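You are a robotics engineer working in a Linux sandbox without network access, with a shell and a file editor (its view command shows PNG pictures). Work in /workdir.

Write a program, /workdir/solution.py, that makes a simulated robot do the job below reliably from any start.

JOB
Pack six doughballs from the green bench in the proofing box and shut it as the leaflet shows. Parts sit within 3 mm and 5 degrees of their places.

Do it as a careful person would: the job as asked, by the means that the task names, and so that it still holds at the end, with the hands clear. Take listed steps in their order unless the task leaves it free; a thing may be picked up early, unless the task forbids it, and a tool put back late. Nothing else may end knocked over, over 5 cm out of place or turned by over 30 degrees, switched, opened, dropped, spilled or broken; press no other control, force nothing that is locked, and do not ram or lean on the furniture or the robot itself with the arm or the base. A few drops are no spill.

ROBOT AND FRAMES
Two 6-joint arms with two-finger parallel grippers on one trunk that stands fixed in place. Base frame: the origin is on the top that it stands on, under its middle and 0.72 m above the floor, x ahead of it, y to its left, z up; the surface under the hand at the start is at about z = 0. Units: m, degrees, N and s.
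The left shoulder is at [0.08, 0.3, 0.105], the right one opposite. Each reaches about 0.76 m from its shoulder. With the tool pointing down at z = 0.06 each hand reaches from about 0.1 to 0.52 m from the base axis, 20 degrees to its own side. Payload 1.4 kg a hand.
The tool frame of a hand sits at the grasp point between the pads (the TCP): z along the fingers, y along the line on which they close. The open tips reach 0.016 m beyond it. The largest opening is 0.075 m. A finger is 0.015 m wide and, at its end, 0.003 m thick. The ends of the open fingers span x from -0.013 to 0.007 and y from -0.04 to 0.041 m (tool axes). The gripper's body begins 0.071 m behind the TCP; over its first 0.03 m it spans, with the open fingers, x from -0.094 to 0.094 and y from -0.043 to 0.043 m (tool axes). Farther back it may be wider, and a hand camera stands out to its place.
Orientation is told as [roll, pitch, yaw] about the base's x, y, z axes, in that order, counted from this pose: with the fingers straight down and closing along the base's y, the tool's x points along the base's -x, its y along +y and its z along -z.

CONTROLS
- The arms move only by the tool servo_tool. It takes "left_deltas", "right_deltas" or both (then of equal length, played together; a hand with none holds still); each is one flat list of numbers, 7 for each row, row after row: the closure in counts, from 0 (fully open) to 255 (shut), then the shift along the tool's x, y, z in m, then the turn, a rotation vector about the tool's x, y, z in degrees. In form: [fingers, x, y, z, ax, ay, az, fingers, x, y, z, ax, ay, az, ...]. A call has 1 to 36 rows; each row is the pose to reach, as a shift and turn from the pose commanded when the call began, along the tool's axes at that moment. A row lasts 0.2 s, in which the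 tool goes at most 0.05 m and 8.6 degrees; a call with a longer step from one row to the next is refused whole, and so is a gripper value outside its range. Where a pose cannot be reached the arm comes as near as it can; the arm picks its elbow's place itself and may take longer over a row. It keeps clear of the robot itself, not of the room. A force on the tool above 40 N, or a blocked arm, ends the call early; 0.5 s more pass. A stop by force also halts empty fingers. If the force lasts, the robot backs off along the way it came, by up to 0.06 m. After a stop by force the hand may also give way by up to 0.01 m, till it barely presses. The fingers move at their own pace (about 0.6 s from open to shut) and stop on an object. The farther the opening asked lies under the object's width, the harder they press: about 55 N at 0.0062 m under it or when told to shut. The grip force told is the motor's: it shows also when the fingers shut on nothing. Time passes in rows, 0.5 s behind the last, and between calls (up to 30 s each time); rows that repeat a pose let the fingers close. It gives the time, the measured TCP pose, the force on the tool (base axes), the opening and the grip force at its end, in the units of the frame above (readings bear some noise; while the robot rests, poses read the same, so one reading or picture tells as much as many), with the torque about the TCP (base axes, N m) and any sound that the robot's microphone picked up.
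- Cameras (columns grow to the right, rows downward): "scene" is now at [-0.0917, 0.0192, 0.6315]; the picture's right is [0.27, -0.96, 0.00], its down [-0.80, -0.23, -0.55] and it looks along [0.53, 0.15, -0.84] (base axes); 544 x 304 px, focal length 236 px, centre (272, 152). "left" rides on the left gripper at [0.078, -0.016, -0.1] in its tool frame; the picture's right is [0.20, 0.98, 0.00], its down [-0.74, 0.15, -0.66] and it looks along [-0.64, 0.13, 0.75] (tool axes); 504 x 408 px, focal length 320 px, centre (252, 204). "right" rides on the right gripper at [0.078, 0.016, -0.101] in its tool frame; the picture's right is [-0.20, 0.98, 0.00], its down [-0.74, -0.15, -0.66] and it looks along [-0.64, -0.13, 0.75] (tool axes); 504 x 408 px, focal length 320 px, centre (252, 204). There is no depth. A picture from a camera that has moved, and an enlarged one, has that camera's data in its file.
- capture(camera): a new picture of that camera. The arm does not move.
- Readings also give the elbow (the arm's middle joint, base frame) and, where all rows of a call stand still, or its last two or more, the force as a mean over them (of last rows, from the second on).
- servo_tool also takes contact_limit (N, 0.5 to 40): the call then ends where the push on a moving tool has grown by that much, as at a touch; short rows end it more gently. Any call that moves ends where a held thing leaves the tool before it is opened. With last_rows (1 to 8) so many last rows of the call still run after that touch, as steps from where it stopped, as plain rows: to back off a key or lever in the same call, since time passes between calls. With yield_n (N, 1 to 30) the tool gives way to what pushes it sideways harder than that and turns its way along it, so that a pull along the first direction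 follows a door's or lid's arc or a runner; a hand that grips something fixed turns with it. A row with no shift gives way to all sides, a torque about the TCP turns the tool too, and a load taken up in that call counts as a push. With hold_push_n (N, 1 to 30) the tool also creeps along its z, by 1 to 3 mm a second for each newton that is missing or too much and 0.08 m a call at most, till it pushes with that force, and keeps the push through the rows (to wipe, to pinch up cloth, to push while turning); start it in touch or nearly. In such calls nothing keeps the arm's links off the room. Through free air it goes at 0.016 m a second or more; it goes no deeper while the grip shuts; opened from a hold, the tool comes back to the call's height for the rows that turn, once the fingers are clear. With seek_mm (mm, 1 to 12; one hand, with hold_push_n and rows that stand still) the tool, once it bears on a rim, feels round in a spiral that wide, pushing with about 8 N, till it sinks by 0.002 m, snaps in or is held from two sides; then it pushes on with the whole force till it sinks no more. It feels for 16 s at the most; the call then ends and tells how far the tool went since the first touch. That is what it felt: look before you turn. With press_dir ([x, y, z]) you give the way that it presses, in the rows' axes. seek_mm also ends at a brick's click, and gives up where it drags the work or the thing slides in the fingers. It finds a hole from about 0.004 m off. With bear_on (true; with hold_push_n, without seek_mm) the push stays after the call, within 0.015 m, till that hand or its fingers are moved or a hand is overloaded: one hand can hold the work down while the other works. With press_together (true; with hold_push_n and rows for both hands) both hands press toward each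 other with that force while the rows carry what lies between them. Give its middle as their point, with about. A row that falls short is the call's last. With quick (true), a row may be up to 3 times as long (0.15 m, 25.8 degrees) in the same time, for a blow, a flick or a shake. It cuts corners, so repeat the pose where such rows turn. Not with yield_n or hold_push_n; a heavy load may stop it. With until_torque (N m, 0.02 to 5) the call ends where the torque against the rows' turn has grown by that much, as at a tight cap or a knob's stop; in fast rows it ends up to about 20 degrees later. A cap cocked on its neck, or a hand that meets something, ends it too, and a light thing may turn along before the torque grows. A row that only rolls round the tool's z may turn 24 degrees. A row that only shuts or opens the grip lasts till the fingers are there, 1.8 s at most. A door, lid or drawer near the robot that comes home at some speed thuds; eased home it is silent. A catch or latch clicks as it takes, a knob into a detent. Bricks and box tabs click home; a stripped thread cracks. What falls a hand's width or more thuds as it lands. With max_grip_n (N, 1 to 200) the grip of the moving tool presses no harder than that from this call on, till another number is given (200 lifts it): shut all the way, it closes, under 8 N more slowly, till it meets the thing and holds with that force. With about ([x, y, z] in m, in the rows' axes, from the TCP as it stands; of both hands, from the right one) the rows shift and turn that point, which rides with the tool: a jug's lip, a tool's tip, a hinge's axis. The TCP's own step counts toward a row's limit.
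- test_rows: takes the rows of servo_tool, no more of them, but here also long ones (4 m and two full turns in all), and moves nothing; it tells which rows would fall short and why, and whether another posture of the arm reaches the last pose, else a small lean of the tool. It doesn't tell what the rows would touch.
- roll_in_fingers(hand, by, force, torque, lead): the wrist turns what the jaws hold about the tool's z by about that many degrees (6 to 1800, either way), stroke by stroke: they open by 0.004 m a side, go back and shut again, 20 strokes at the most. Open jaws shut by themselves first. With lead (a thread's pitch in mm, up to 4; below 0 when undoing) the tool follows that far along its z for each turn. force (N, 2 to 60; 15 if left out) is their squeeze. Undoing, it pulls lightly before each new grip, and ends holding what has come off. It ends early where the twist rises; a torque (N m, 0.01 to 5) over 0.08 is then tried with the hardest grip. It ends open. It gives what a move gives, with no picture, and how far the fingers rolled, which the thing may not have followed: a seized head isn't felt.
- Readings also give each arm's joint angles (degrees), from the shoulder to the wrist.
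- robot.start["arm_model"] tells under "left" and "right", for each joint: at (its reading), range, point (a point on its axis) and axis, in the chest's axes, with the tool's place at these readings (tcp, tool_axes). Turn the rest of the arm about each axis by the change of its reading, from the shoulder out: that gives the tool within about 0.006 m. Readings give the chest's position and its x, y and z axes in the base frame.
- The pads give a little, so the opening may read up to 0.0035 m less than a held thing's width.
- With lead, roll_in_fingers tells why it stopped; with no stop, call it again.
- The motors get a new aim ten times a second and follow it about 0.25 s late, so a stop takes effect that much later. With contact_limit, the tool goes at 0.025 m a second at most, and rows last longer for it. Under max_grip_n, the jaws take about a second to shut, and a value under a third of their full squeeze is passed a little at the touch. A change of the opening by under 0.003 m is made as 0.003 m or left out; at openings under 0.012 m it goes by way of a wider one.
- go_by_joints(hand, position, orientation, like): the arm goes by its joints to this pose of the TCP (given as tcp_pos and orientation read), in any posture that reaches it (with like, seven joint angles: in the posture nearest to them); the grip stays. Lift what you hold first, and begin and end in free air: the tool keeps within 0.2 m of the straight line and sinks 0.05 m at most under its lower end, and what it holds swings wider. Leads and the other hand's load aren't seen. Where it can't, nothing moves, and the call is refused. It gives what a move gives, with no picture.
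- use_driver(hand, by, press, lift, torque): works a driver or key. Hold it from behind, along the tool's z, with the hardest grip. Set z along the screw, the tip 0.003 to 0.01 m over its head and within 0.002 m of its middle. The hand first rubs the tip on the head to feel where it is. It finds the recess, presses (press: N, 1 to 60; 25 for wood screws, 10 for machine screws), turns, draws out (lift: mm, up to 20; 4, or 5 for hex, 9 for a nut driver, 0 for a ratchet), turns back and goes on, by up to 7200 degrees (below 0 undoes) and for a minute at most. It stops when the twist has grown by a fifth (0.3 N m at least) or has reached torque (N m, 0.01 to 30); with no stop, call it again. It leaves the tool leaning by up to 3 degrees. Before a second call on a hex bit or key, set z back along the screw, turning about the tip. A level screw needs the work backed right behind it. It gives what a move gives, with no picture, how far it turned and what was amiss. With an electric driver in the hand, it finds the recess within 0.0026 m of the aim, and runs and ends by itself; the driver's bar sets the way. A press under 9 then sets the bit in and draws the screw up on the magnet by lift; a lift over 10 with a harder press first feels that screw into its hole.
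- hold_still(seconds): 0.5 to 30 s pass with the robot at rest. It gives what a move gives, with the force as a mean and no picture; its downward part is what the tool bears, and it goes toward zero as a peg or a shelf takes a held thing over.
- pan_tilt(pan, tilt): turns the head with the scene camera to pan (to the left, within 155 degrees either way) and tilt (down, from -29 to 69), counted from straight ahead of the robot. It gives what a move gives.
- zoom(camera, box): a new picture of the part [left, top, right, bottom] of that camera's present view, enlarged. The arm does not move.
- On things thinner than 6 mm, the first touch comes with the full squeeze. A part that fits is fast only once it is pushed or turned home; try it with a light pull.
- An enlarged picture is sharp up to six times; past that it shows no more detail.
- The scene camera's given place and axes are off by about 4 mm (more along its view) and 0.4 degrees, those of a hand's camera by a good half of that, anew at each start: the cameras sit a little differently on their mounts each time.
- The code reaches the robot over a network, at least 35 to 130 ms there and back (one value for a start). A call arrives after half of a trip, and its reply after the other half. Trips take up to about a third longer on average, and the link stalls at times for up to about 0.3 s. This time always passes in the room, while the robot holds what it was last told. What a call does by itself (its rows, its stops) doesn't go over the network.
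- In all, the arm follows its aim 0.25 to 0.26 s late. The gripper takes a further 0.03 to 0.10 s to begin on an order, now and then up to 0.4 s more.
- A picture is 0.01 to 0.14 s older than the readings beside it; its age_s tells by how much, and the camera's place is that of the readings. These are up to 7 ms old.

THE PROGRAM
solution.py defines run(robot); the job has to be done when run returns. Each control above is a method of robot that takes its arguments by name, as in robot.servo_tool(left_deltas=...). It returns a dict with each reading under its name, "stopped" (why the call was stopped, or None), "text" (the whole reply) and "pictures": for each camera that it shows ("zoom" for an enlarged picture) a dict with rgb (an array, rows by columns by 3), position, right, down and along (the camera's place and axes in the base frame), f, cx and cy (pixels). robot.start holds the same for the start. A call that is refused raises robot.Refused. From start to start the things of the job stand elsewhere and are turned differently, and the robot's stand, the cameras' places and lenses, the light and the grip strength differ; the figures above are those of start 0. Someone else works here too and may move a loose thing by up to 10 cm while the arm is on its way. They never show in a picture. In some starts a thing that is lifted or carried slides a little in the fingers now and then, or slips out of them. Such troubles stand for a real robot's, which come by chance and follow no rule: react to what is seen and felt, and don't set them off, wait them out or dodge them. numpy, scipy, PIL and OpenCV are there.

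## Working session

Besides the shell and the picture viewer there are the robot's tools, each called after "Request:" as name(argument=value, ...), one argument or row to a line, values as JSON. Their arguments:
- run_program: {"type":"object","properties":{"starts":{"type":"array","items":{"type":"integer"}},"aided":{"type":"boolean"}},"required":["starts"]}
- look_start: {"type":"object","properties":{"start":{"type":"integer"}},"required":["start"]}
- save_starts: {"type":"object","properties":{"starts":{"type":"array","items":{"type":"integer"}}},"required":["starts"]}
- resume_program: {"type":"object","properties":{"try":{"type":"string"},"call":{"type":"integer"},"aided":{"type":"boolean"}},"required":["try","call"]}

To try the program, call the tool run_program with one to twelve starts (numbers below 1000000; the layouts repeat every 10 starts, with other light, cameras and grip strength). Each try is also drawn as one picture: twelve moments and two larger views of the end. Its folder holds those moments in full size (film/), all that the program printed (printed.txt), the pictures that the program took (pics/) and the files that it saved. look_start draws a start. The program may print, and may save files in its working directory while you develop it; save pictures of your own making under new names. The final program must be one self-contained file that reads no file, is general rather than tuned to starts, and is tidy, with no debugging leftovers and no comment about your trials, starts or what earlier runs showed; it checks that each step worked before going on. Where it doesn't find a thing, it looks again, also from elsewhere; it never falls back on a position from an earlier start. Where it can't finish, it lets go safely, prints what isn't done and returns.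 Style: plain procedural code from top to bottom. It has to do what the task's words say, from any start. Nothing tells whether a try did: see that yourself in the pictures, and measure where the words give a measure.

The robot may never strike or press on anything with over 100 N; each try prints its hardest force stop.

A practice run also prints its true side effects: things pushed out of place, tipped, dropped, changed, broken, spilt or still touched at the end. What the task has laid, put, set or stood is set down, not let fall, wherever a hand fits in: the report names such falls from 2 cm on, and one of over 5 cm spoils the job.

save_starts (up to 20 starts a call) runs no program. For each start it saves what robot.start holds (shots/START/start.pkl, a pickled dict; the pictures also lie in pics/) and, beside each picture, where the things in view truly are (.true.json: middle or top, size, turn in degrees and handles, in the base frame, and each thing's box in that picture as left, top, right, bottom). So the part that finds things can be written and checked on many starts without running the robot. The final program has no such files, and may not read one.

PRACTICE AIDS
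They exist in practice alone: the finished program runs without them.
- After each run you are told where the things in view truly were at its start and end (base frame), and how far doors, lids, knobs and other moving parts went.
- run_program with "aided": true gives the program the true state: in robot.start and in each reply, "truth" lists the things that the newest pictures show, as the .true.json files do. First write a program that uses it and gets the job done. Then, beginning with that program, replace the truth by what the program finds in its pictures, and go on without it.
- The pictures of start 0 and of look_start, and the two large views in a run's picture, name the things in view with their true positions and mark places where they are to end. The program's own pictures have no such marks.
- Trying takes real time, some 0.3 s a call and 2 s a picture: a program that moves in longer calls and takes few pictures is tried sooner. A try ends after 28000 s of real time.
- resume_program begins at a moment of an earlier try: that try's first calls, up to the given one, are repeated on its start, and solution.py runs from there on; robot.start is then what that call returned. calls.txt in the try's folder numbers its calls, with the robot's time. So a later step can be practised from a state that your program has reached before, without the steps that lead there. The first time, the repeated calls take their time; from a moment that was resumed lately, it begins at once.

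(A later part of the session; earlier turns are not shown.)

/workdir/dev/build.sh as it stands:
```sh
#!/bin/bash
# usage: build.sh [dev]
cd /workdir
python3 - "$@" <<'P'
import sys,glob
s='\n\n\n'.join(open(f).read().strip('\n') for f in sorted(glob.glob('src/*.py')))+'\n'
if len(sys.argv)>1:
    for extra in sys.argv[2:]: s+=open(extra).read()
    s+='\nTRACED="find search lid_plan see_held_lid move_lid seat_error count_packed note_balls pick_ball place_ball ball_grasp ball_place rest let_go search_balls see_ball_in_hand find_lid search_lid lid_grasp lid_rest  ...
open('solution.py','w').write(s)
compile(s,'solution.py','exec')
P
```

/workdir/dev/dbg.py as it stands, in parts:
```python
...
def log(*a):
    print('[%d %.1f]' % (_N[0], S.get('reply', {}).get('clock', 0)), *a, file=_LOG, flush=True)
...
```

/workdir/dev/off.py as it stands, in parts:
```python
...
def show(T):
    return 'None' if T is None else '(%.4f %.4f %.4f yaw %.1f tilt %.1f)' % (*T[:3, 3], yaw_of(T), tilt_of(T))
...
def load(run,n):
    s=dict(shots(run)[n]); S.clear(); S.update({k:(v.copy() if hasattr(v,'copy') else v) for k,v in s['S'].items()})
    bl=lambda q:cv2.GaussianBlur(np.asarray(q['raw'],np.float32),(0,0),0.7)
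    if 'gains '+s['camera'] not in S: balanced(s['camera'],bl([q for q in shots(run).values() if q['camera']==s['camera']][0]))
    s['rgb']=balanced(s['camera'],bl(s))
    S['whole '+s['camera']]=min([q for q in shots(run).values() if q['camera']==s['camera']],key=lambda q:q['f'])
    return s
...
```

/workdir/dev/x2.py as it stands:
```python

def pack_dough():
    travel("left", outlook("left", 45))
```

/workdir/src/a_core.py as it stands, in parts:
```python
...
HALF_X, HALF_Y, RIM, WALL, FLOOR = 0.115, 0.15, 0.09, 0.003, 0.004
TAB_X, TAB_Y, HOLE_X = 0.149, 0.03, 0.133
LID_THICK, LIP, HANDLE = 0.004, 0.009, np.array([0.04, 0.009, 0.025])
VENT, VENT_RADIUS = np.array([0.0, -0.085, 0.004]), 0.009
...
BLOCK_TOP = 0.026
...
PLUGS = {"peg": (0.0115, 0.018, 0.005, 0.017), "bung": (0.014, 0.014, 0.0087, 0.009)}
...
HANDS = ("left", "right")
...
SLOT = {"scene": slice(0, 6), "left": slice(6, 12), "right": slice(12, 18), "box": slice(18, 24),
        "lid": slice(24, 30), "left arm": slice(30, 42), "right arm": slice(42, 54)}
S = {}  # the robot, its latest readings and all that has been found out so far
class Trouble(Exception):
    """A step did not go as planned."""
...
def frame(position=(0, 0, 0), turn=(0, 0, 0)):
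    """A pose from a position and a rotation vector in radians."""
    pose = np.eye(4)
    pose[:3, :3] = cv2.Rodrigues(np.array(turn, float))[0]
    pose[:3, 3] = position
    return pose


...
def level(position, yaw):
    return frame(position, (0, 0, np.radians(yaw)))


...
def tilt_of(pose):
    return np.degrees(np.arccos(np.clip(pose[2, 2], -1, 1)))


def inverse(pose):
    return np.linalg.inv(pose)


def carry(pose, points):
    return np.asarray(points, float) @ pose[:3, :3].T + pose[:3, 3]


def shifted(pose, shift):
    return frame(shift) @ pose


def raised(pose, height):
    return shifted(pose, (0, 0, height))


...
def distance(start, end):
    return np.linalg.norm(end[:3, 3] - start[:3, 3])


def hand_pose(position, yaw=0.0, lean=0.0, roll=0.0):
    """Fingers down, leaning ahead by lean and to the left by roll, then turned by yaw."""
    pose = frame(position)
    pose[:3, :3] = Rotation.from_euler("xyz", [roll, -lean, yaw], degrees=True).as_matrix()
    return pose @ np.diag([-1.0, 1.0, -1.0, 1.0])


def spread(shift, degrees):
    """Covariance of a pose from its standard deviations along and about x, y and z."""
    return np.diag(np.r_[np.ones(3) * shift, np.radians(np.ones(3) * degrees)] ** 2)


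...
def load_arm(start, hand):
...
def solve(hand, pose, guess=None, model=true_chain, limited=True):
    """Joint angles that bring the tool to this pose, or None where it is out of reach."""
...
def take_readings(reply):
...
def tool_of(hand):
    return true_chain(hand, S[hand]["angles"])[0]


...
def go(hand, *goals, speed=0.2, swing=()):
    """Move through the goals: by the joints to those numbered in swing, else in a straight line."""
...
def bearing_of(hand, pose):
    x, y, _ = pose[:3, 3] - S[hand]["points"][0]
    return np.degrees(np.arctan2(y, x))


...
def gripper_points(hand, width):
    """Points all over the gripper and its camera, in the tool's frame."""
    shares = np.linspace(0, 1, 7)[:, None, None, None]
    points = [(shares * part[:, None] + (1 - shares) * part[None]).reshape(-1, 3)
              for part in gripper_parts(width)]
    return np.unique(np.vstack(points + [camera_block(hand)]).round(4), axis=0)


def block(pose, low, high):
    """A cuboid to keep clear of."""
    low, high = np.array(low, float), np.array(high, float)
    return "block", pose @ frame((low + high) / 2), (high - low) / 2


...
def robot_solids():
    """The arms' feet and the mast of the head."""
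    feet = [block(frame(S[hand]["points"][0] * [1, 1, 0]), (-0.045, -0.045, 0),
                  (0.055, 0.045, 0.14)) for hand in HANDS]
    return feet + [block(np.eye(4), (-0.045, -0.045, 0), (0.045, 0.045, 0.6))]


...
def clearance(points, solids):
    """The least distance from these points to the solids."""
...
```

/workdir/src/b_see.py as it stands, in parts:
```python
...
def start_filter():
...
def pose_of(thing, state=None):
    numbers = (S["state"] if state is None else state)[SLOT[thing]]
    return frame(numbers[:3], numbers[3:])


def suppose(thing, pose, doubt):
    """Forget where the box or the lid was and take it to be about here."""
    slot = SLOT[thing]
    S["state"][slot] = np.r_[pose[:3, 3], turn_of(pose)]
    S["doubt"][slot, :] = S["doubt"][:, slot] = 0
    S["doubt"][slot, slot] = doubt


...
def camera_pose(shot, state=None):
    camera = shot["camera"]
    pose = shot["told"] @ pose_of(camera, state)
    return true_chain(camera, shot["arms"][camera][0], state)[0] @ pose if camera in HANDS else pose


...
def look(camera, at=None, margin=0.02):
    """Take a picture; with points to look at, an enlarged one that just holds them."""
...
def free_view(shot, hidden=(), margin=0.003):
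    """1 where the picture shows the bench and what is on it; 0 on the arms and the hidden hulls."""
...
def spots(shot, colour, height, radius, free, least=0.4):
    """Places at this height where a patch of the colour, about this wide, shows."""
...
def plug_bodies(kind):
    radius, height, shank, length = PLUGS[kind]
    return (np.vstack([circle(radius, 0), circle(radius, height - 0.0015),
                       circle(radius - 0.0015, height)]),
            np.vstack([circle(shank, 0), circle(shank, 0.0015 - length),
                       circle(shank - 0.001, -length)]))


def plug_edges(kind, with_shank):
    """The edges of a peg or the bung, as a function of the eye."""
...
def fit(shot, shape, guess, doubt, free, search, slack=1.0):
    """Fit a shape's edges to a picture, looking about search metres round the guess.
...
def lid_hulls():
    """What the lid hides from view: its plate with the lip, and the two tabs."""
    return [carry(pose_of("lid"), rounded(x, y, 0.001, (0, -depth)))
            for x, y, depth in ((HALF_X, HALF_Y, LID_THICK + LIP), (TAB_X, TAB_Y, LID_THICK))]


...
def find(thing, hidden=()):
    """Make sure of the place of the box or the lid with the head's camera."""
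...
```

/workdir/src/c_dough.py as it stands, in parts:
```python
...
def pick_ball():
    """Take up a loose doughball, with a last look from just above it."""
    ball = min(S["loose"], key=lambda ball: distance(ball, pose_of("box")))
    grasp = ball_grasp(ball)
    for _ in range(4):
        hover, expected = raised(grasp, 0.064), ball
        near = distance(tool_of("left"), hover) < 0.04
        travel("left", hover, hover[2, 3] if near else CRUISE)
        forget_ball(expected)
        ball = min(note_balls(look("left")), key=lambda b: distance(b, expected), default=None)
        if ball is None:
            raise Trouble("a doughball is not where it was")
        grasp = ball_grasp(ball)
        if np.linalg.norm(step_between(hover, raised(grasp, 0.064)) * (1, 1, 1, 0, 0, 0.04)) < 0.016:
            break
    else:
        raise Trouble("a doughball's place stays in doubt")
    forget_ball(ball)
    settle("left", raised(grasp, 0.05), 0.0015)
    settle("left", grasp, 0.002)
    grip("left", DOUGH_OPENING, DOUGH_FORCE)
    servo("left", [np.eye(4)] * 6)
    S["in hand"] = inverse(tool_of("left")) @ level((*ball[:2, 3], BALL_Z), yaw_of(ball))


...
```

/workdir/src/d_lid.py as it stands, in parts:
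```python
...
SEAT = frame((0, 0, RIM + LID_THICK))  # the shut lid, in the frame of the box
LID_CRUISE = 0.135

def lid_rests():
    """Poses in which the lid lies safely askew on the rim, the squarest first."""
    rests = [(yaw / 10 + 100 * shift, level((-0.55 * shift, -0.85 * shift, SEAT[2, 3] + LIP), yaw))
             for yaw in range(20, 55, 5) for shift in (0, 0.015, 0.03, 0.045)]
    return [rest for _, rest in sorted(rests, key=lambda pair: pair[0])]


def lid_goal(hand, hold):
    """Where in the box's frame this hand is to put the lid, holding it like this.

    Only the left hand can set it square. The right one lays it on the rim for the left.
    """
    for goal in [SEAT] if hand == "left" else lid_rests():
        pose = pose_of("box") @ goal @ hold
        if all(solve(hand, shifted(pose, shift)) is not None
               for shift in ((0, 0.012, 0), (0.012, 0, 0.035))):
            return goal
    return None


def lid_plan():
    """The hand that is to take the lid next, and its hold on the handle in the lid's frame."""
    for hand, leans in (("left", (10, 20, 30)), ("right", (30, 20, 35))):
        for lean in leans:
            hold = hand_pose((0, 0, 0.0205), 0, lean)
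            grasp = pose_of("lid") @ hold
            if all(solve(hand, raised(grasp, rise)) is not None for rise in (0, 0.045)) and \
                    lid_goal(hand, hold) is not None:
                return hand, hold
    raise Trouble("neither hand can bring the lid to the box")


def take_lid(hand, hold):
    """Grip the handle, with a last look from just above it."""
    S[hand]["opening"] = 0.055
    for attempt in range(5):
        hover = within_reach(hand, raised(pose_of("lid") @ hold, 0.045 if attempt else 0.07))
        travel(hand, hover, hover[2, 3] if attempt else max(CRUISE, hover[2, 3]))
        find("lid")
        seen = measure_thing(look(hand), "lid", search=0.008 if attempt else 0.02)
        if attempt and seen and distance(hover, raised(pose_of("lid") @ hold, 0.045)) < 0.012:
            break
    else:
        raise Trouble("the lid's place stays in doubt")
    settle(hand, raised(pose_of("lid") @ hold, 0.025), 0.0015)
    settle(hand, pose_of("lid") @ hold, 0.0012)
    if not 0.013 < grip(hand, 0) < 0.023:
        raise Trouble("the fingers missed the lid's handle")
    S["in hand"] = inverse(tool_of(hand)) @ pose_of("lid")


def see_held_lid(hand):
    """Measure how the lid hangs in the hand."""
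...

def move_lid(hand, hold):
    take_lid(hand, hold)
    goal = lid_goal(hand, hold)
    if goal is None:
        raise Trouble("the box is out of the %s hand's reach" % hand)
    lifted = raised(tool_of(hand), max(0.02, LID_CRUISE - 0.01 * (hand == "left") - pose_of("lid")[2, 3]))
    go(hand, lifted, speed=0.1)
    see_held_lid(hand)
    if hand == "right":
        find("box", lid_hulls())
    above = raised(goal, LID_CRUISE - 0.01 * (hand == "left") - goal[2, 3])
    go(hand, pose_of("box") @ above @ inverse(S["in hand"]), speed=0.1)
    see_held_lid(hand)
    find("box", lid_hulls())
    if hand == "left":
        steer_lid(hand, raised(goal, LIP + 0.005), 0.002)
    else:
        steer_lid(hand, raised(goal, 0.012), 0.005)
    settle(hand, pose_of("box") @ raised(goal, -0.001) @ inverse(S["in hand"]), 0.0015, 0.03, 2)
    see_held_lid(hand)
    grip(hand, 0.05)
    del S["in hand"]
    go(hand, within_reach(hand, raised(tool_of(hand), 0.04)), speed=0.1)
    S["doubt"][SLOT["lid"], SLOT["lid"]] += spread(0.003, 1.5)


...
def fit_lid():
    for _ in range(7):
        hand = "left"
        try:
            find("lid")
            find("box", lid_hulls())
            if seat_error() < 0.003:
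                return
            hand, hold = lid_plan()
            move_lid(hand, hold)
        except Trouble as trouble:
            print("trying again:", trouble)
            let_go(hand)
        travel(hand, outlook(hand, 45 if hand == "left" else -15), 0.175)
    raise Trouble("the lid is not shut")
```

```bash
cd /workdir && cat > dev/lg.sh <<'E'
#!/bin/bash
# usage: lg.sh run from to  -> compact log
R=$(ls -d /workdir/runs/$1* | head -1)
awk -F'[][ ]' -v a=${2:-0} -v b=${3:-9999} '/^\[/{n=$2} n>=a && n<=b' $R/log.txt | grep -v "^\[[0-9 .]*\] > \|None (cpu" | sed -E "s/servo_tool //; s/, / /g; s/\{'left_mean force.*(, |.)'right_mean force': \[[^]]*\]/{/; s/; the commanded pose is now the measured one//g; s/ sd \[.*//; s/  +/ /g; s/\(cpu.*//; s/_edges//; s/0\././g" | cut -c1-${W:-170}
E
chmod +x dev/lg.sh; dev/lg.sh 011 9 | head -90
```

```text
[9 3.7] left 11 [.2035 .4586 .1424] [-2.0 -2.7 45.8] F [1.1 .1 -.2] w .0749 .2 
[10 6.9] fit scene f252 lid (.4095 -.1529 .0139 yaw 1.6 tilt .2) n 418 share 1.00 step [-.5 2.1 .9 -. -.2 1.6]
[10 6.9] < search True 
[11 6.9] fit scene f715 lid (.4101 -.1532 .0126 yaw 1.7 tilt .2) n 399 share .94 step [ .7 -.2 -1. .1 . .1]
[12 6.9] fit scene f660 box (.4061 .1711 -.0003 yaw .1 tilt .1) n 818 share .96 step [ .3 .1 -.3 -. .1 . ]
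[12 6.9] < seat_error .3377451360839769 
[12 6.9] < lid_plan [right (.0000 .0000 .0205 yaw 18.0 tilt 145.0)] 
[13 6.9] right 9 [.4097 -.1528 .1059] [.2 -35.3 1.8] F [1.2 1.1 .6] w .055 .1 
[14 1.6] fit scene f715 lid (.4105 -.1532 .0128 yaw 1.7 tilt .2) n 274 share .94 step [ .3 . -.3 -. . . ]
[15 1.6] fit right f320 lid (.4047 -.1617 .0070 yaw -.8 tilt 1.9) n 203 share .96 step [-5.8 -8.4 -5.9 -1.4 1.5 -2.5]
[16 1.6] right 2 [.4072 -.1589 .074] [-1.2 -34.0 .1] F [-2.2 .4 .7] w .055 .1 
[17 11.9] fit scene f715 lid (.4085 -.1547 .0127 yaw 1.6 tilt .2) n 261 share .92 step [ .2 -.1 -.1 -. . . ]
[18 11.9] fit right f320 lid (.4097 -.1544 .0128 yaw 1.5 tilt .3) n 200 share .95 step [ 1.2 .3 -. -. -. -.1]
[19 11.9] right 3 [.4106 -.1591 .0532] [-1.1 -34.1 -.2] F [-.3 .9 1.0] w .055 .1 
[20 13.3] right 1 [.4099 -.1577 .0529] [-1.4 -34.2 .1] F [3.1 .8 .2] w .055 .1 
[21 14.2] right 1 [.4092 -.1582 .0536] [-1.8 -34.1 .2] F [1.0 .6 -1.2] w .055 .0 
[22 14.9] right 3 [.4076 -.1601 .0296] [-1.9 -34.0 .0] F [-.1 .4 .4] w .055 .1 
[23 16.1] right 1 [.4086 -.1595 .0271] [-1.4 -34.1 .0] F [-.2 -.3 -.7] w .055 .1 
[24 16.9] right 1 [.4102 -.1586 .0294] [-1.4 -34.3 .0] F [-1.4 -.3 -1.2] w .055 .1 
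[25 17.7] right 1 [.4089 -.1591 .0293] [-1.5 -34.0 .1] F [-1.0 -.6 -.7] w .055 .0 
[26 18.5] right 3 {'max_grip_n': 200} [.4084 -.1589 .0289] [-1.5 -33.9 .1] F [-.4 .6 .3] w .0176 52.6 {}
[26 19.9] < move_lid RAISED Trouble("the box is out of the right hand's reach")
[27 19.9] right 3 {'max_grip_n': 4.5} [.4084 -.1589 .0288] [-1.4 -33.9 .1] F [-.9 .2 .1] w .0749 .0 {}
[28 21.7] right 17 [.2571 -.3526 .1455] [-2.2 2.1 -16.9] F [-.3 .3 .9] w .0749 .1 
[29 25.7] fit scene f715 lid (.4084 -.1558 .0128 yaw 1.5 tilt .1) n 415 share .94 step [ .1 -1.1 -. -. .1 -.1]
[30 25.7] fit scene f660 box (.4050 .1700 -.0000 yaw -.1 tilt .1) n 827 share .97 step [ .2 .2 -. -. . . ]
[30 25.7] < seat_error .33887946849471473 
[30 25.7] < lid_plan RAISED Trouble('neither hand can bring the lid to the box')
[31 25.7] left 3 {'max_grip_n': 4.5} [.2031 .4584 .1423] [-2.0 -2.6 45.9] F [.5 .5 .3] w .0749 .1 {}
[32 27.7] left 3 [.2055 .4614 .1458] [-2.0 -2.5 45.8] F [.1 -.3 .9] w .0749 .1 
[33 28.9] fit scene f717 lid (.4085 -.1557 .0127 yaw 1.5 tilt .2) n 422 share .96 step [ .1 -.1 -.1 -. . -. ]
[34 28.9] fit scene f660 box (.4051 .1701 -.0000 yaw -.1 tilt .0) n 824 share .97 step [ .1 . -. -. . -. ]
[34 28.9] < seat_error .33899892775073076 
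[34 28.9] < lid_plan RAISED Trouble('neither hand can bring the lid to the box')
[35 28.9] left 3 {'max_grip_n': 4.5} [.2055 .4613 .1457] [-2.0 -2.5 45.8] F [.6 -.1 1.3] w .0749 .2 {}
[36 3.9] left 2 [.2055 .4603 .1451] [-2.1 -2.0 45.5] F [1.6 .5 .9] w .0749 .1 
[37 31.9] fit scene f717 lid (.4086 -.1557 .0127 yaw 1.5 tilt .2) n 421 share .96 step [ .1 -. -.1 -. . -. ]
[38 31.9] fit scene f660 box (.4052 .1701 .0000 yaw -.1 tilt .0) n 826 share .97 step [ . . . -. . .]
[38 31.9] < seat_error .3390158409693837 
[38 31.9] < lid_plan RAISED Trouble('neither hand can bring the lid to the box')
[39 31.9] left 3 {'max_grip_n': 4.5} [.2055 .4598 .1446] [-2.1 -1.9 45.5] F [1.5 2.0 1.1] w .0749 .0 {}
[40 34.0] left 3 [.2055 .4603 .1442] [-2.1 -2.6 45.7] F [-.1 1.5 .0] w .0749 .1 
[41 35.2] fit scene f717 lid (.4086 -.1557 .0127 yaw 1.5 tilt .2) n 422 share .96 step [ . -. -. -. . -.]
[42 35.2] fit scene f660 box (.4052 .1701 .0000 yaw -.1 tilt .0) n 829 share .98 step [-. . . -. . -.]
[42 35.2] < seat_error .3390542362609616 
[42 35.2] < lid_plan RAISED Trouble('neither hand can bring the lid to the box')
[43 35.2] left 3 {'max_grip_n': 4.5} [.2055 .4602 .1441] [-2.1 -2.6 45.7] F [.7 -.1 -.7] w .0749 .1 {}
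[44 37.2] left 2 [.2053 .4605 .1451] [-2.0 -2.0 45.7] F [1.2 1.6 1.8] w .0749 .0 
[45 38.2] fit scene f717 lid (.4087 -.1557 .0126 yaw 1.5 tilt .2) n 421 share .96 step [ . -. -. -. . -.]
[46 38.2] fit scene f660 box (.4053 .1701 .0000 yaw -.1 tilt .0) n 825 share .97 step [ . . . -. . .]
[46 38.2] < seat_error .3390672002808729 
[46 38.2] < lid_plan RAISED Trouble('neither hand can bring the lid to the box')
[47 38.2] left 3 {'max_grip_n': 4.5} [.2052 .4604 .1451] [-2.0 -2.0 45.7] F [.4 1.9 .6] w .0749 .0 {}
[48 4.2] left 3 [.2046 .4598 .1431] [-1.9 -2.4 45.7] F [.3 1.8 2.0] w .0749 .1 
[49 41.5] fit scene f717 lid (.4087 -.1557 .0126 yaw 1.5 tilt .2) n 418 share .95 step [ . -. -. -. . .]
[50 41.5] fit scene f660 box (.4053 .1702 .0000 yaw -.1 tilt .0) n 825 share .97 step [ . -. . -. . -.]
[50 41.5] < seat_error .3390780559898704 
[50 41.5] < lid_plan RAISED Trouble('neither hand can bring the lid to the box')
[51 41.5] left 3 {'max_grip_n': 4.5} [.2045 .4597 .1427] [-2.0 -2.4 45.7] F [1.2 .0 .8] w .0749 .1 {}
[52 43.5] left 2 [.2064 .4606 .1457] [-2.0 -2.4 45.6] F [1.0 .9 1.7] w .0749 .0 
[52 44.5] Traceback (most recent call last):
 File "solution.py" line 1303 in run
 _run(_Spy(robot))
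 ~~~~^^^^^^^^^^^^^
 File "solution.py" line 1225 in run
 fit_lid()
 ~~~~~~~^^
 File "solution.py" line 1191 in fit_lid
 raise Trouble("the lid is not shut")
<run_path>.Trouble: the lid is not shut
```

```bash
cd /workdir && sed -i 's#; s/0\\././g"#; s/\\b0\\././g"#' dev/lg.sh && cat > dev/t16.py <<'E'
exec(open('dev/off.py').read())
s=load('011',29)
print(S['right']['limits'].T, np.degrees(S['state'][SLOT['right arm']][:6]))
for box in (level((.405,.17,0),0),level((.432,.175,0),0),level((.46,.22,0),0)):
  print(show(box))
  for lean in (25,30,35,40):
    for dx in (0,-.02):
      row=[]
      for yaw in (30,40,50,60):
        best=None
        for shift in np.arange(0,.12,.005):
            goal=level((-0.55*shift,-0.85*shift,.103),yaw)
            pose=box@goal@hand_pose((dx,0,.0205),0,lean)
            if all(solve('right',shifted(pose,sh)) is not None for sh in ((0,0,0),(0,0,.025))): best=shift;break
        a=solve('right',raised(pose,.025))
        row.append('%3d:%s'%(yaw,'%3d'%(best*1000) if best is not None else '  -'))
      print(lean,dx,*row,np.round(a) if a is not None else '')
E
python3 dev/t16.py
```

```text
[[-145.  -85.   32.  -85.    5. -115.]
 [ 170.  115.  172.   85.  175.  115.]] [ 0.2337  0.0688 -0.4561 -1.8699 -1.6449 -1.4638]
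(0.4050 0.1700 0.0000 yaw 0.0 tilt 0.0)
25 0  30: 90  40: 85  50: 85  60: 85 [52. 46. 36. 75. 88. -5.]
25 -0.02  30: 70  40: 65  50: 65  60: 65 [52. 46. 36. 75. 88. -5.]
30 0  30: 65  40: 60  50: 60  60: 60 [52. 47. 35. 70. 88. -5.]
30 -0.02  30: 50  40: 40  50: 40  60: 40 [52. 47. 35. 70. 88. -5.]
35 0  30: 45  40: 35  50: 35  60: 35 [52. 48. 35. 64. 87. -5.]
35 -0.02  30: 25  40: 20  50: 15  60: 15 [52. 49. 34. 64. 87. -5.]
40 0  30: 20  40: 15  50: 10  60: 10 [52. 50. 34. 58. 87. -4.]
40 -0.02  30:  5  40:  0  50:  0  60:  0 [52. 45. 43. 54. 87. -4.]
(0.4320 0.1750 0.0000 yaw 0.0 tilt 0.0)
25 0  30:110  40:105  50:105  60:105 [50. 46. 36. 76. 87. -8.]
25 -0.02  30: 90  40: 85  50: 85  60: 85 [50. 46. 35. 76. 87. -8.]
30 0  30: 85  40: 80  50: 80  60: 80 [50. 47. 35. 70. 87. -7.]
30 -0.02  30: 65  40: 60  50: 60  60: 60 [50. 48. 34. 71. 87. -7.]
35 0  30: 65  40: 55  50: 55  60: 55 [50. 49. 34. 65. 86. -7.]
35 -0.02  30: 45  40: 40  50: 35  60: 35 [50. 49. 33. 65. 86. -7.]
40 0  30: 40  40: 35  50: 30  60: 30 [50. 50. 33. 59. 85. -6.]
40 -0.02  30: 20  40: 15  50: 10  60: 10 [50. 51. 33. 59. 85. -6.]
(0.4600 0.2200 0.0000 yaw 0.0 tilt 0.0)
25 0  30:  -  40:  -  50:  -  60:  - 
25 -0.02  30:  -  40:  -  50:  -  60:  - 
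30 0  30:  -  40:  -  50:  -  60:  - 
30 -0.02  30:  -  40:115  50:110  60:115 [50. 46. 37. 69. 87. -7.]
35 0  30:115  40:110  50:105  60:110 [50. 47. 37. 63. 86. -7.]
35 -0.02  30: 95  40: 90  50: 85  60: 90 [50. 47. 36. 63. 86. -7.]
40 0  30: 90  40: 85  50: 80  60: 85 [50. 49. 36. 57. 85. -6.]
40 -0.02  30: 75  40: 65  50: 65  60: 65 [50. 49. 36. 57. 85. -6.]
```

```bash
cd /workdir && python3 - <<'E'
p='src/d_lid.py'; s=open(p).read()
old=s[s.index('def lid_rests('):s.index('def take_lid(')]
new='''def lid_goal(hand, hold):
    """Where in the box's frame this hand is to put the lid, holding it like this, or None.

    Only the left hand can set it square. The right one lays it askew on the rim for the left,
    as near the middle as it can reach.
    """
    askew = [level((-0.55 * shift, -0.85 * shift, SEAT[2, 3] + LIP), 35)
             for shift in np.arange(0.02, 0.115, 0.01)]
    for goal in [SEAT] if hand == "left" else askew:
        if solve(hand, shifted(pose_of("box") @ goal @ hold, (0.005, 0.005, 0.032))) is not None:
            return goal
    return None


def lid_plan():
    """The hand that is to take the lid next, and its hold on the handle in the lid's frame."""
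    for hand, along, leans in (("left", 0, (10, 20, 30)), ("right", -0.018, (38, 30, 20))):
        for lean in leans:
            hold = hand_pose((along, 0, 0.0205), 0, lean)
            grasp = pose_of("lid") @ hold
            if all(solve(hand, raised(grasp, rise)) is not None for rise in (0, 0.045)) and \\
                    lid_goal(hand, hold) is not None:
                return hand, hold
    raise Trouble("neither hand can bring the lid to the box")


'''
s=s.replace(old,new)
old=s[s.index('def move_lid('):s.index('    if hand == "left":\n        steer_lid')]
new='''def move_lid(hand, hold):
    take_lid(hand, hold)
    height = LID_CRUISE - 0.01 * (hand == "left")
    go(hand, raised(tool_of(hand), max(0.015, height - pose_of("lid")[2, 3])), speed=0.1)
    see_held_lid(hand)
    find("box", lid_hulls())
    goal = lid_goal(hand, inverse(S["in hand"]))
    if goal is None:
        raise Trouble("the box is out of the %s hand's reach" % hand)
    go(hand, pose_of("box") @ raised(goal, height - goal[2, 3]) @ inverse(S["in hand"]), speed=0.1)
    see_held_lid(hand)
    find("box", lid_hulls())
'''
s=s.replace(old,new)
s=s.replace("for _ in range(7):","for _ in range(4):")
open(p,'w').write(s)
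E
dev/build.sh dev dev/x2.py
```

```text
(no output)
```

Request:
run_program(
  starts=[1],
)

```text
start 1: the program ran to its end; ended at 70 s after 82 calls; force stops 0; side effects: none; picture: runs/012_start1/film.png
truly, at the start (base frame, m): proofing box top [0.4, 0.17, 0.004], turned -90.0 degrees; doughball middle [0.307, 0.51, 0.027]; doughball middle [0.209, 0.512, 0.028]; doughball middle [0.307, 0.624, 0.028]; doughball middle [0.307, 0.398, 0.028]; doughball middle [0.209, 0.624, 0.028]; proofing box middle [0.4, 0.17, 0.045], turned -90.0 degrees; proofing box lid middle [0.405, -0.155, 0.019], turned -88.0 degrees; vent bung middle [0.161, 0.056, 0.029], turned 178.0 degrees; locking peg middle [0.165, 0.186, 0.027], turned 178.0 degrees; locking peg middle [0.163, 0.121, 0.027], turned 178.0 degrees; proofing leaflet middle [0.564, 0.54, 0.133], turned -90.0 degrees; red towel middle [0.299, -0.548, 0.022], its own corners [[0.256, -0.653, 0.026], [0.387, -0.613, 0.003], [0.309, -0.586, 0.06], [0.2, -0.44, 0.003]], 19% lying open; peg block middle [0.163, 0.121, 0.013], turned 178.0 degrees; filler stopper middle [0.475, -0.535, -0.158], turned 180.0 degrees; basil pot middle [0.575, -0.54, -0.122], turned -90.0 degrees
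truly, at the end (base frame, m): doughball middle [0.209, 0.399, 0.028]; doughball middle [0.307, 0.51, 0.027]; doughball middle [0.209, 0.512, 0.028]; doughball middle [0.307, 0.398, 0.028]; proofing box middle [0.4, 0.17, 0.045], turned -90.0 degrees; proofing box lid middle [0.401, 0.17, 0.101], turned -90.0 degrees; vent bung middle [0.161, 0.056, 0.029], turned 178.0 degrees; locking peg middle [0.165, 0.186, 0.027], turned 178.0 degrees; locking peg middle [0.163, 0.121, 0.027], turned 178.0 degrees; red towel middle [0.299, -0.548, 0.022], its own corners [[0.256, -0.653, 0.026], [0.387, -0.613, 0.003], [0.309, -0.586, 0.06], [0.2, -0.44, 0.003]], 19% lying open; peg block middle [0.163, 0.121, 0.013], turned 178.0 degrees; proofing leaflet middle [0.564, 0.54, 0.133], turned -90.0 degrees; fire grate middle [0.243, 0.852, 0.018], turned 0.0 degrees
```

```bash
cd /workdir && W=130 dev/lg.sh 012 22 | head -80
```

```text
[22 15.0] right 1 [.3916 -.1591 .0284] [-1.4 -37.2 .1] F [-.1 .1 .7] w .055 .0 
[23 15.8] right 3 {'max_grip_n': 200} [.3922 -.1597 .0286] [-1.4 -37.3 .0] F [.9 1.7 .3] w .0176 51.7 {}
[24 17.4] right 8 [.3897 -.1617 .1439] [-2.4 -35.7 .8] F [-.5 -1.0 -6.0] w .0176 52.1 
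[25 19.6] fit scene f679 lid (.4054 -.1571 .1269 yaw 1.6 tilt 1.9) n 219 share .85 step [ 1.3 .2 -.6 . .3 -.2]
[26 19.6] fit scene f660 box (.4052 .1702 -.0003 yaw -.1 tilt .0) n 830 share .98 step [ .2 .2 -.3 -. . . ]
[27 19.6] right 19 [.3885 .1342 .1564] [-2.1 -37.6 33.7] F [-4.2 -4.4 -4.7] w .0176 51.9 
[28 24.4] fit scene f645 lid (.4000 .1460 .1361 yaw 34.5 tilt 2.7) n 166 share .90 step [ 4.1 -3.8 -2.4 -1.2 -1.5 -.1]
[29 24.4] fit scene f660 box (.4043 .1708 .0001 yaw -.0 tilt .1) n 280 share .89 step [-.1 -.2 .1 .1 -. -. ]
[30 24.4] right 2 [.382 .1393 .1318] [.0 -36.3 33.3] F [2.7 4.6 -.9] w .0176 51.5 
[31 25.7] right 1 [.3841 .1412 .1358] [1.5 -36.9 31.8] F [-3.1 -5.5 -6.0] w .0176 52.0 
[32 26.5] fit scene f660 lid (.3924 .1553 .1149 yaw 35.3 tilt 1.6) n 171 share .82 step [-1.4 .8 -.3 .8 1. .3]
[33 26.5] right 1 [.3834 .1406 .1355] [.4 -37.1 32.2] F [1.8 2.7 -1.5] w .0176 51.9 
[34 27.5] fit scene f660 lid (.3938 .1526 .1138 yaw 34.7 tilt .1) n 176 share .93 step [ 1.5 -1.6 -.7 -.5 -.4 -.3]
[35 27.5] right 3 [.3846 .1427 .126] [-.2 -37.8 32.6] F [.3 -.4 -1.7] w .0176 52.0 
[36 28.8] right 1 [.385 .141 .1255] [.0 -37.7 32.6] F [-2.2 -3.0 -4.2] w .0176 52.0 
[37 29.8] fit scene f656 lid (.3943 .1546 .1050 yaw 35.1 tilt .8) n 166 share .88 step [-1.1 1.3 .9 -.2 -.2 .2]
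[38 29.8] right 3 {'max_grip_n': 200} [.3863 .1437 .1269] [.4 -38.4 32.6] F [.4 .3 -1.5] w .0496 .1 {}
[39 31.4] right 3 [.3885 .1443 .1715] [1.0 -39.4 32.1] F [-2.8 -4.4 -2.0] w .0496 .0 
[40 32.6] right 23 [.257 -.3511 .1454] [-2.2 2.8 -16.8] F [.2 -.4 1.5] w .0496 .1 
[41 37.8] fit scene f654 lid (.3951 .1546 .1034 yaw 35.3 tilt .4) n 412 share .93 step [ .7 .2 -1.5 .5 .5 .2]
[42 37.8] fit scene f660 box (.4044 .1707 -.0000 yaw .0 tilt .0) n 275 share .98 step [ .1 . -. . -. . ]
[42 37.8] < seat_error .1330523423371618 
[42 37.8] < lid_plan [left (.0000 .0000 .0205 yaw 180.0 tilt 170.0)] 
[43 37.8] left 15 [.3903 .1478 .1971] [-8.0 -12.1 36.6] F [-2.8 1.5 -2.5] w .055 .1 
[44 41.8] fit scene f656 lid (.3951 .1547 .1035 yaw 35.3 tilt .4) n 300 share .91 step [-. .1 . . -. .1]
[45 41.8] fit left f320 lid (.3963 .1546 .1019 yaw 35.0 tilt .4) n 199 share .83 step [ 1.2 -. -1.5 . .5 -.3]
[46 41.8] left 2 [.3917 .1491 .1676] [-3.0 -9.9 36.1] F [-2.2 1.7 -2.8] w .055 .0 
[47 43.1] fit scene f656 lid (.3956 .1546 .1031 yaw 35.2 tilt .4) n 281 share .90 step [-.1 -. .1 . -. .1]
[48 43.1] fit left f320 lid (.3962 .1552 .1034 yaw 35.2 tilt .2) n 175 share .91 step [ .6 .5 .4 -.1 .1 -.1]
[49 43.1] left 2 [.3924 .151 .1485] [-2.7 -9.6 36.3] F [3.0 -1.2 1.4] w .055 .1 
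[50 44.4] left 3 [.3941 .1506 .1248] [-3.2 -9.9 36.1] F [2.3 -.9 .4] w .055 .1 
[51 45.6] left 1 [.3924 .1504 .1226] [-3.1 -9.9 35.9] F [2.9 -.9 1.1] w .055 .0 
[52 46.4] left 1 [.3926 .1501 .1253] [-3.4 -9.5 35.7] F [-.2 .4 -.3] w .055 .0 
[53 47.2] left 1 [.3922 .1493 .1247] [-3.1 -9.6 35.9] F [1.7 1.0 -.2] w .055 .2 
[54 48.1] left 3 {'max_grip_n': 200} [.3926 .1497 .1244] [-3.2 -9.6 36.0] F [-.5 .6 .5] w .0179 52.5 {}
[55 49.7] left 2 [.3917 .1503 .1446] [-3.1 -9.6 36.0] F [-4.0 1.0 -5.1] w .0179 52.0 
[56 50.7] fit scene f650 lid (.3949 .1554 .1231 yaw 35.3 tilt .4) n 247 share .88 step [ . -.1 -.2 -. . . ]
[57 50.7] fit scene f660 box (.4048 .1708 -.0001 yaw -.0 tilt .0) n 246 share .89 step [ .1 .1 -.1 . -. -. ]
[58 50.7] left 7 [.402 .1668 .1455] [-2.6 -10.9 .8] F [-1.8 .7 -4.3] w .0179 51.5 
[59 53.1] fit scene f717 lid (.4057 .1716 .1241 yaw .1 tilt 1.0) n 240 share .86 step [ .3 .2 -.7 -. .7 -.2]
[60 53.1] fit scene f660 box (.4049 .1706 -.0002 yaw -.1 tilt .0) n 238 share .80 step [ .2 -.1 -.2 -. -. -.1]
[61 53.1] left 1 [.4009 .1662 .1293] [-3.0 -11.2 .7] F [3.6 -1.3 -2.4] w .0179 52.4 
[62 54.2] fit scene f730 lid (.4039 .1708 .1077 yaw -.1 tilt .8) n 261 share .88 step [-.8 . -. -.1 .2 . ]
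[63 54.2] left 1 [.4004 .1651 .1294] [-3.2 -12.1 .4] F [3.4 -1.6 -2.9] w .0179 51.5 
[64 55.2] left 1 [.402 .1662 .131] [-3.2 -12.3 .6] F [-2.7 .7 -4.3] w .0179 52.2 
[65 56.0] fit scene f723 lid (.4041 .1705 .1104 yaw -.2 tilt 1.1) n 253 share .86 step [-1.4 -.3 1.3 -.3 -.6 -. ]
[66 56.0] left 1 [.4038 .1654 .1282] [-2.8 -11.5 .7] F [-2.9 1.1 -4.2] w .0179 52.1 
[67 56.9] left 1 [.4032 .1664 .1279] [-2.6 -11.3 .7] F [2.4 -1.7 -2.3] w .0179 52.0 
[68 57.7] fit scene f724 lid (.4062 .1710 .1069 yaw .1 tilt .8) n 246 share .85 step [ 1.1 .1 -.8 .2 .7 .1]
[69 57.7] left 1 [.4011 .1661 .1281] [-2.3 -11.6 .5] F [3.4 -1.2 -2.2] w .0179 51.4 
[70 58.7] left 1 [.4008 .1668 .1298] [-2.8 -12.2 .7] F [2.3 -1.7 -2.9] w .0179 52.1 
[71 59.5] fit scene f724 lid (.4035 .1723 .1079 yaw -.2 tilt 1.0) n 257 share .88 step [-.5 .9 -.6 -.1 -.9 -.2]
[72 59.5] left 1 [.4049 .1653 .1316] [-2.7 -11.8 .7] F [-3.6 .8 -4.7] w .0179 52.5 
[73 60.4] left 1 [.4024 .1646 .1288] [-2.8 -11.2 .6] F [1.4 -.7 -3.3] w .0179 51.6 
[74 61.2] fit scene f727 lid (.4045 .1703 .1076 yaw -.1 tilt .1) n 224 share .77 step [-.4 .3 .4 .1 .1 .1]
[75 61.2] left 4 [.4006 .1652 .1162] [-3.0 -11.1 .7] F [3.9 -1.1 4.7] w .0179 52.7 
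[76 62.8] left 1 [.4008 .1647 .1152] [-2.8 -11.1 .6] F [-3.8 2.0 1.4] w .0179 51.6 
[77 63.6] fit scene f730 lid (.4048 .1702 .0949 yaw -.0 tilt .1) n 292 share .98 step [ 1.8 -.2 1. -.1 -.2 .1]
[78 63.6] left 3 {'max_grip_n': 200} [.4032 .1644 .1142] [-2.9 -11.3 .9] F [-2.2 .3 -1.3] w .0499 .0 {}
[79 65.1] left 3 [.4039 .1633 .1542] [-3.0 -11.6 .8] F [-3.9 1.4 -2.4] w .0499 .1 
[80 66.4] left 15 [.209 .4626 .1451] [-1.9 -1.9 45.8] F [.1 -.3 .1] w .0499 .0 
[81 70.0] fit scene f731 lid (.4048 .1701 .0948 yaw -.0 tilt .1) n 440 share 1.00 step [ .1 -.1 -.1 -. -. -. ]
[82 70.0] fit scene f660 box (.4051 .1704 -.0004 yaw -.1 tilt .0) n 108 share 1.00 step [ .2 -.2 -.3 -. -. -. ]
[82 70.0] < seat_error .0013415945792701622 
```

```bash
cd /workdir && cat > src/e_plugs.py <<'E'
# ---------------------------------------------------------------- the pegs and the bung

PLUG_CRUISE = 0.175
PLUG_ROOM = 0.02  # how much wider than a plug's head the fingers open


def plug_hulls(kind, pose):
    return [carry(pose, body) for body in plug_bodies(kind)]


def plug_solids(plugs):
    return [block(pose, (-PLUGS[kind][0], -PLUGS[kind][0], 0), (PLUGS[kind][0],) * 2 + PLUGS[kind][1:2])
            for kind, pose in plugs]


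def lid_solids():
    lid = pose_of("lid")
    return [block(lid, (-HALF_X, -HALF_Y, -RIM), (HALF_X, HALF_Y, 0)),
            block(lid, (-TAB_X, -TAB_Y, -0.02), (TAB_X, TAB_Y, 0)), block(lid, -HANDLE, HANDLE)]


def fit_plug(shot, kind, guess, doubt, search, hidden=(), with_shank=False):
    """The pose of the peg or bung that is about here, or None."""
    pixel = distance(camera_pose(shot), guess) / shot["f"]
    result = fit(shot, plug_edges(kind, with_shank), guess, doubt, free_view(shot, hidden), search,
                 max(1, 0.0003 / pixel))
    return result["pose"] if result["share"] > 0.55 and result["count"] > 20 else None


def plug_spots(shot, kind):
    """Poses in which pegs or the bung may stand in their block, by colour alone."""
    radius, height = PLUGS[kind][:2]
    places = spots(shot, kind, BLOCK_TOP + 0.6 * height, radius, free_view(shot, lid_hulls()))
    poses = [frame((*place[:2], BLOCK_TOP)) for place in places]
    return [pose for pose in poses if clearance(pose[None, :3, 3], lid_solids()) > 0.01
            and np.linalg.norm(pose[:2, 3] - S["left"]["points"][0, :2]) < 0.5]


def find_plugs():
    """The pegs and the bung that the head's camera sees standing in their block."""
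    whole, plugs = look("scene"), []
    for kind in PLUGS:
        for guess in plug_spots(whole, kind)[:4]:
            shot = look("scene", guess[None, :3, 3], 0.03)
            pose = fit_plug(shot, kind, guess, spread([0.005, 0.005, 0.001], 0.5), 0.006)
            if pose is not None and all(distance(pose, other) > 0.015 for _, other in plugs):
                plugs.append((kind, pose))
    return plugs


def plug_hold(kind, lean):
    """The hand's pose in the frame of a plug that it holds by the head."""
    return hand_pose((0, 0, 0.0115), 0, lean) @ frame((0.002, 0, -0.009))


def best_yaw(place, hold, points, solids, rise, yaws):
    """The cost and yaw of the best way to have the hold at this place, or None."""
    options = []
    for yaw in yaws:
        room = clearance(carry(level(place, yaw) @ hold, points), solids)
        if room > 0.002:
            options.append((abs(yaw - yaws.mean()) / 90 + 200 * max(0, 0.012 - room), yaw))
    for cost, yaw in sorted(options):
        pose = level(place, yaw) @ hold
        outward = (pose[:3, 3] - S["left"]["points"][0]) * (1, 1, 0)
        outward *= 0.008 / np.linalg.norm(outward)
        if all(solve("left", shifted(pose, shift)) is not None
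               for shift in (-outward, outward + (0, 0, rise))):
            return cost, yaw
    return None


def plug_plan(kind, seat, plugs):
    """Which plug to take, with what hold, and the hand's yaws at the block and at the seat."""
    points = gripper_points("left", 2 * PLUGS[kind][0] + PLUG_ROOM)
    place, plans = carry(pose_of("lid"), seat), []
    for lean in (15, 20, 25, 10, 30, 35, 0):
        hold = plug_hold(kind, lean)
        put = best_yaw(place, hold, points, seat_solids(), 0.035,
                       bearing_of("left", frame(place)) + np.arange(-60, 61, 10))
        for plug in plugs if put else ():
            solids = lid_solids() + robot_solids() + plug_solids(p for p in plugs if p is not plug)
            take = plug[0] == kind and best_yaw(
                plug[1][:3, 3], hold, points, solids, 0.045,
                bearing_of("left", plug[1]) + np.arange(-120, 121, 10))
            if take:
                plans.append((take[0] + put[0] + abs(lean - 15) / 20, plug[1], hold, take[1], put[1]))
    if not plans:
        raise Trouble("the left hand can't bring a %s to its hole" % kind)
    return min(plans, key=lambda plan: plan[0])[1:]


def seat_solids():
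    """What stands up from the shut lid, and the lid itself a little lower than it is."""
    lid = pose_of("lid")
    return [block(lid, (-TAB_X, -HALF_Y, -RIM), (TAB_X, HALF_Y, -0.01)), block(lid, -HANDLE, HANDLE)] \
        + plug_solids((kind, lid @ frame(seat)) for kind, seat in S["fitted"])
E
cat > dev/t17.py <<'E'
exec(open('dev/off.py').read())
for k in range(10):
    st=pickle.load(open(f'shots/{k}/start.pkl','rb'));S.clear()
    T=[x for x in json.load(open(f'shots/{k}/pics/000_scene.true.json'))['things'] if 'centre' in x]
    for h in HANDS: load_arm(st,h)
    start_filter();take_readings(st)
    b=[t for t in T if t['name']=='proofing box'][0]
    for dxy in ((0.005,0),(0.06,0.03)):
        suppose('lid',level((b['centre'][0]+dxy[0],b['centre'][1]+dxy[1],.095),b['yaw']+90),spread(1,1)); S['fitted']=[]
        plugs=[('peg' if 'peg' in t['name'] else 'bung',frame((*t['centre'][:2],.026))) for t in T if t['name'] in('locking peg','vent bung')]
        out=[];t0=time.time()
        for kind,seat in (('peg',np.array([HOLE_X,0,0])),('peg',np.array([-HOLE_X,0,0])),('bung',VENT)):
            try:
                p,hold,a,c=plug_plan(kind,seat,plugs); plugs=[q for q in plugs if q[1] is not p]; S['fitted'].append((kind,seat))
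                out.append('(%.2f %.2f) lean %d yaw %d>%d'%(*p[:2,3],round(180-tilt_of(hold)),a,c))
            except Trouble as e: out.append('FAIL')
        print(k,np.round(pose_of('lid')[:2,3],3),' | '.join(out),'%.0fs'%(time.time()-t0))
E
python3 dev/t17.py
```

```text
0 [0.415 0.16 ] (0.15 0.15) lean 30 yaw -38>-16 | (0.17 0.21) lean 15 yaw -6>-30 | (0.13 0.09) lean 15 yaw -71>-32 1s
0 [0.47 0.19] (0.15 0.15) lean 35 yaw -38>-12 | (0.17 0.21) lean 15 yaw -6>-20 | (0.13 0.09) lean 15 yaw -71>-25 1s
1 [0.405 0.17 ] (0.16 0.12) lean 25 yaw -60>-15 | (0.17 0.19) lean 15 yaw -27>-31 | (0.16 0.06) lean 15 yaw -67>-31 1s
1 [0.46 0.2 ] (0.16 0.12) lean 35 yaw -50>-10 | (0.17 0.19) lean 15 yaw -27>-20 | (0.16 0.06) lean 15 yaw -67>-24 1s
2 [0.392 0.156] (0.16 0.16) lean 25 yaw -33>-17 | (0.15 0.23) lean 0 yaw -7>-35 | (0.17 0.10) lean 15 yaw -61>-34 1s
2 [0.447 0.186] (0.16 0.16) lean 35 yaw -33>-12 | (0.15 0.23) lean 0 yaw -7>-24 | (0.17 0.10) lean 15 yaw -61>-27 1s
3 [0.409 0.157] (0.16 0.10) lean 25 yaw -64>-16 | (0.17 0.16) lean 15 yaw -31>-33 | (0.15 0.04) lean 15 yaw -72>-33 1s
3 [0.464 0.187] (0.16 0.10) lean 35 yaw -64>-12 | (0.17 0.16) lean 15 yaw -31>-22 | (0.15 0.04) lean 15 yaw -72>-26 1s
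4 [0.402 0.151] (0.15 0.12) lean 25 yaw -52>-17 | (0.13 0.18) lean 15 yaw -108>-35 | (0.17 0.06) lean 15 yaw -64>-34 1s
4 [0.457 0.181] (0.15 0.12) lean 35 yaw -52>-12 | (0.13 0.18) lean 15 yaw -108>-24 | (0.17 0.06) lean 15 yaw -64>-27 1s
5 [0.405 0.17 ] (0.17 0.13) lean 25 yaw -56>-15 | (0.19 0.19) lean 15 yaw -20>-31 | (0.16 0.06) lean 15 yaw -67>-31 1s
5 [0.46 0.2 ] (0.17 0.13) lean 35 yaw -46>-10 | (0.19 0.19) lean 15 yaw -20>-20 | (0.16 0.06) lean 15 yaw -67>-24 1s
6 [0.4   0.167] (0.16 0.15) lean 25 yaw -36>-15 | (0.18 0.21) lean 15 yaw -6>-32 | (0.14 0.09) lean 15 yaw -69>-32 1s
6 [0.455 0.197] (0.16 0.15) lean 35 yaw -36>-11 | (0.18 0.21) lean 15 yaw -6>-20 | (0.14 0.09) lean 15 yaw -69>-25 1s
7 [0.433 0.163] (0.20 0.15) lean 30 yaw -38>-15 | (0.23 0.21) lean 15 yaw -9>-29 | (0.16 0.09) lean 15 yaw -63>-30 1s
7 [0.488 0.193] FAIL | (0.20 0.15) lean 15 yaw -48>-19 | (0.16 0.09) lean 20 yaw -63>-24 2s
8 [0.409 0.164] (0.18 0.11) lean 25 yaw -56>-15 | (0.17 0.18) lean 15 yaw -29>-33 | (0.20 0.05) lean 15 yaw -61>-32 1s
8 [0.464 0.194] (0.18 0.11) lean 35 yaw -56>-10 | (0.17 0.18) lean 15 yaw -29>-22 | (0.20 0.05) lean 15 yaw -61>-25 1s
9 [0.42  0.159] (0.19 0.19) lean 30 yaw -20>-15 | (0.20 0.25) lean 15 yaw 11>-33 | (0.18 0.12) lean 15 yaw -55>-31 1s
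9 [0.475 0.189] FAIL | (0.19 0.19) lean 15 yaw -20>-22 | (0.18 0.12) lean 20 yaw -55>-25 2s
```

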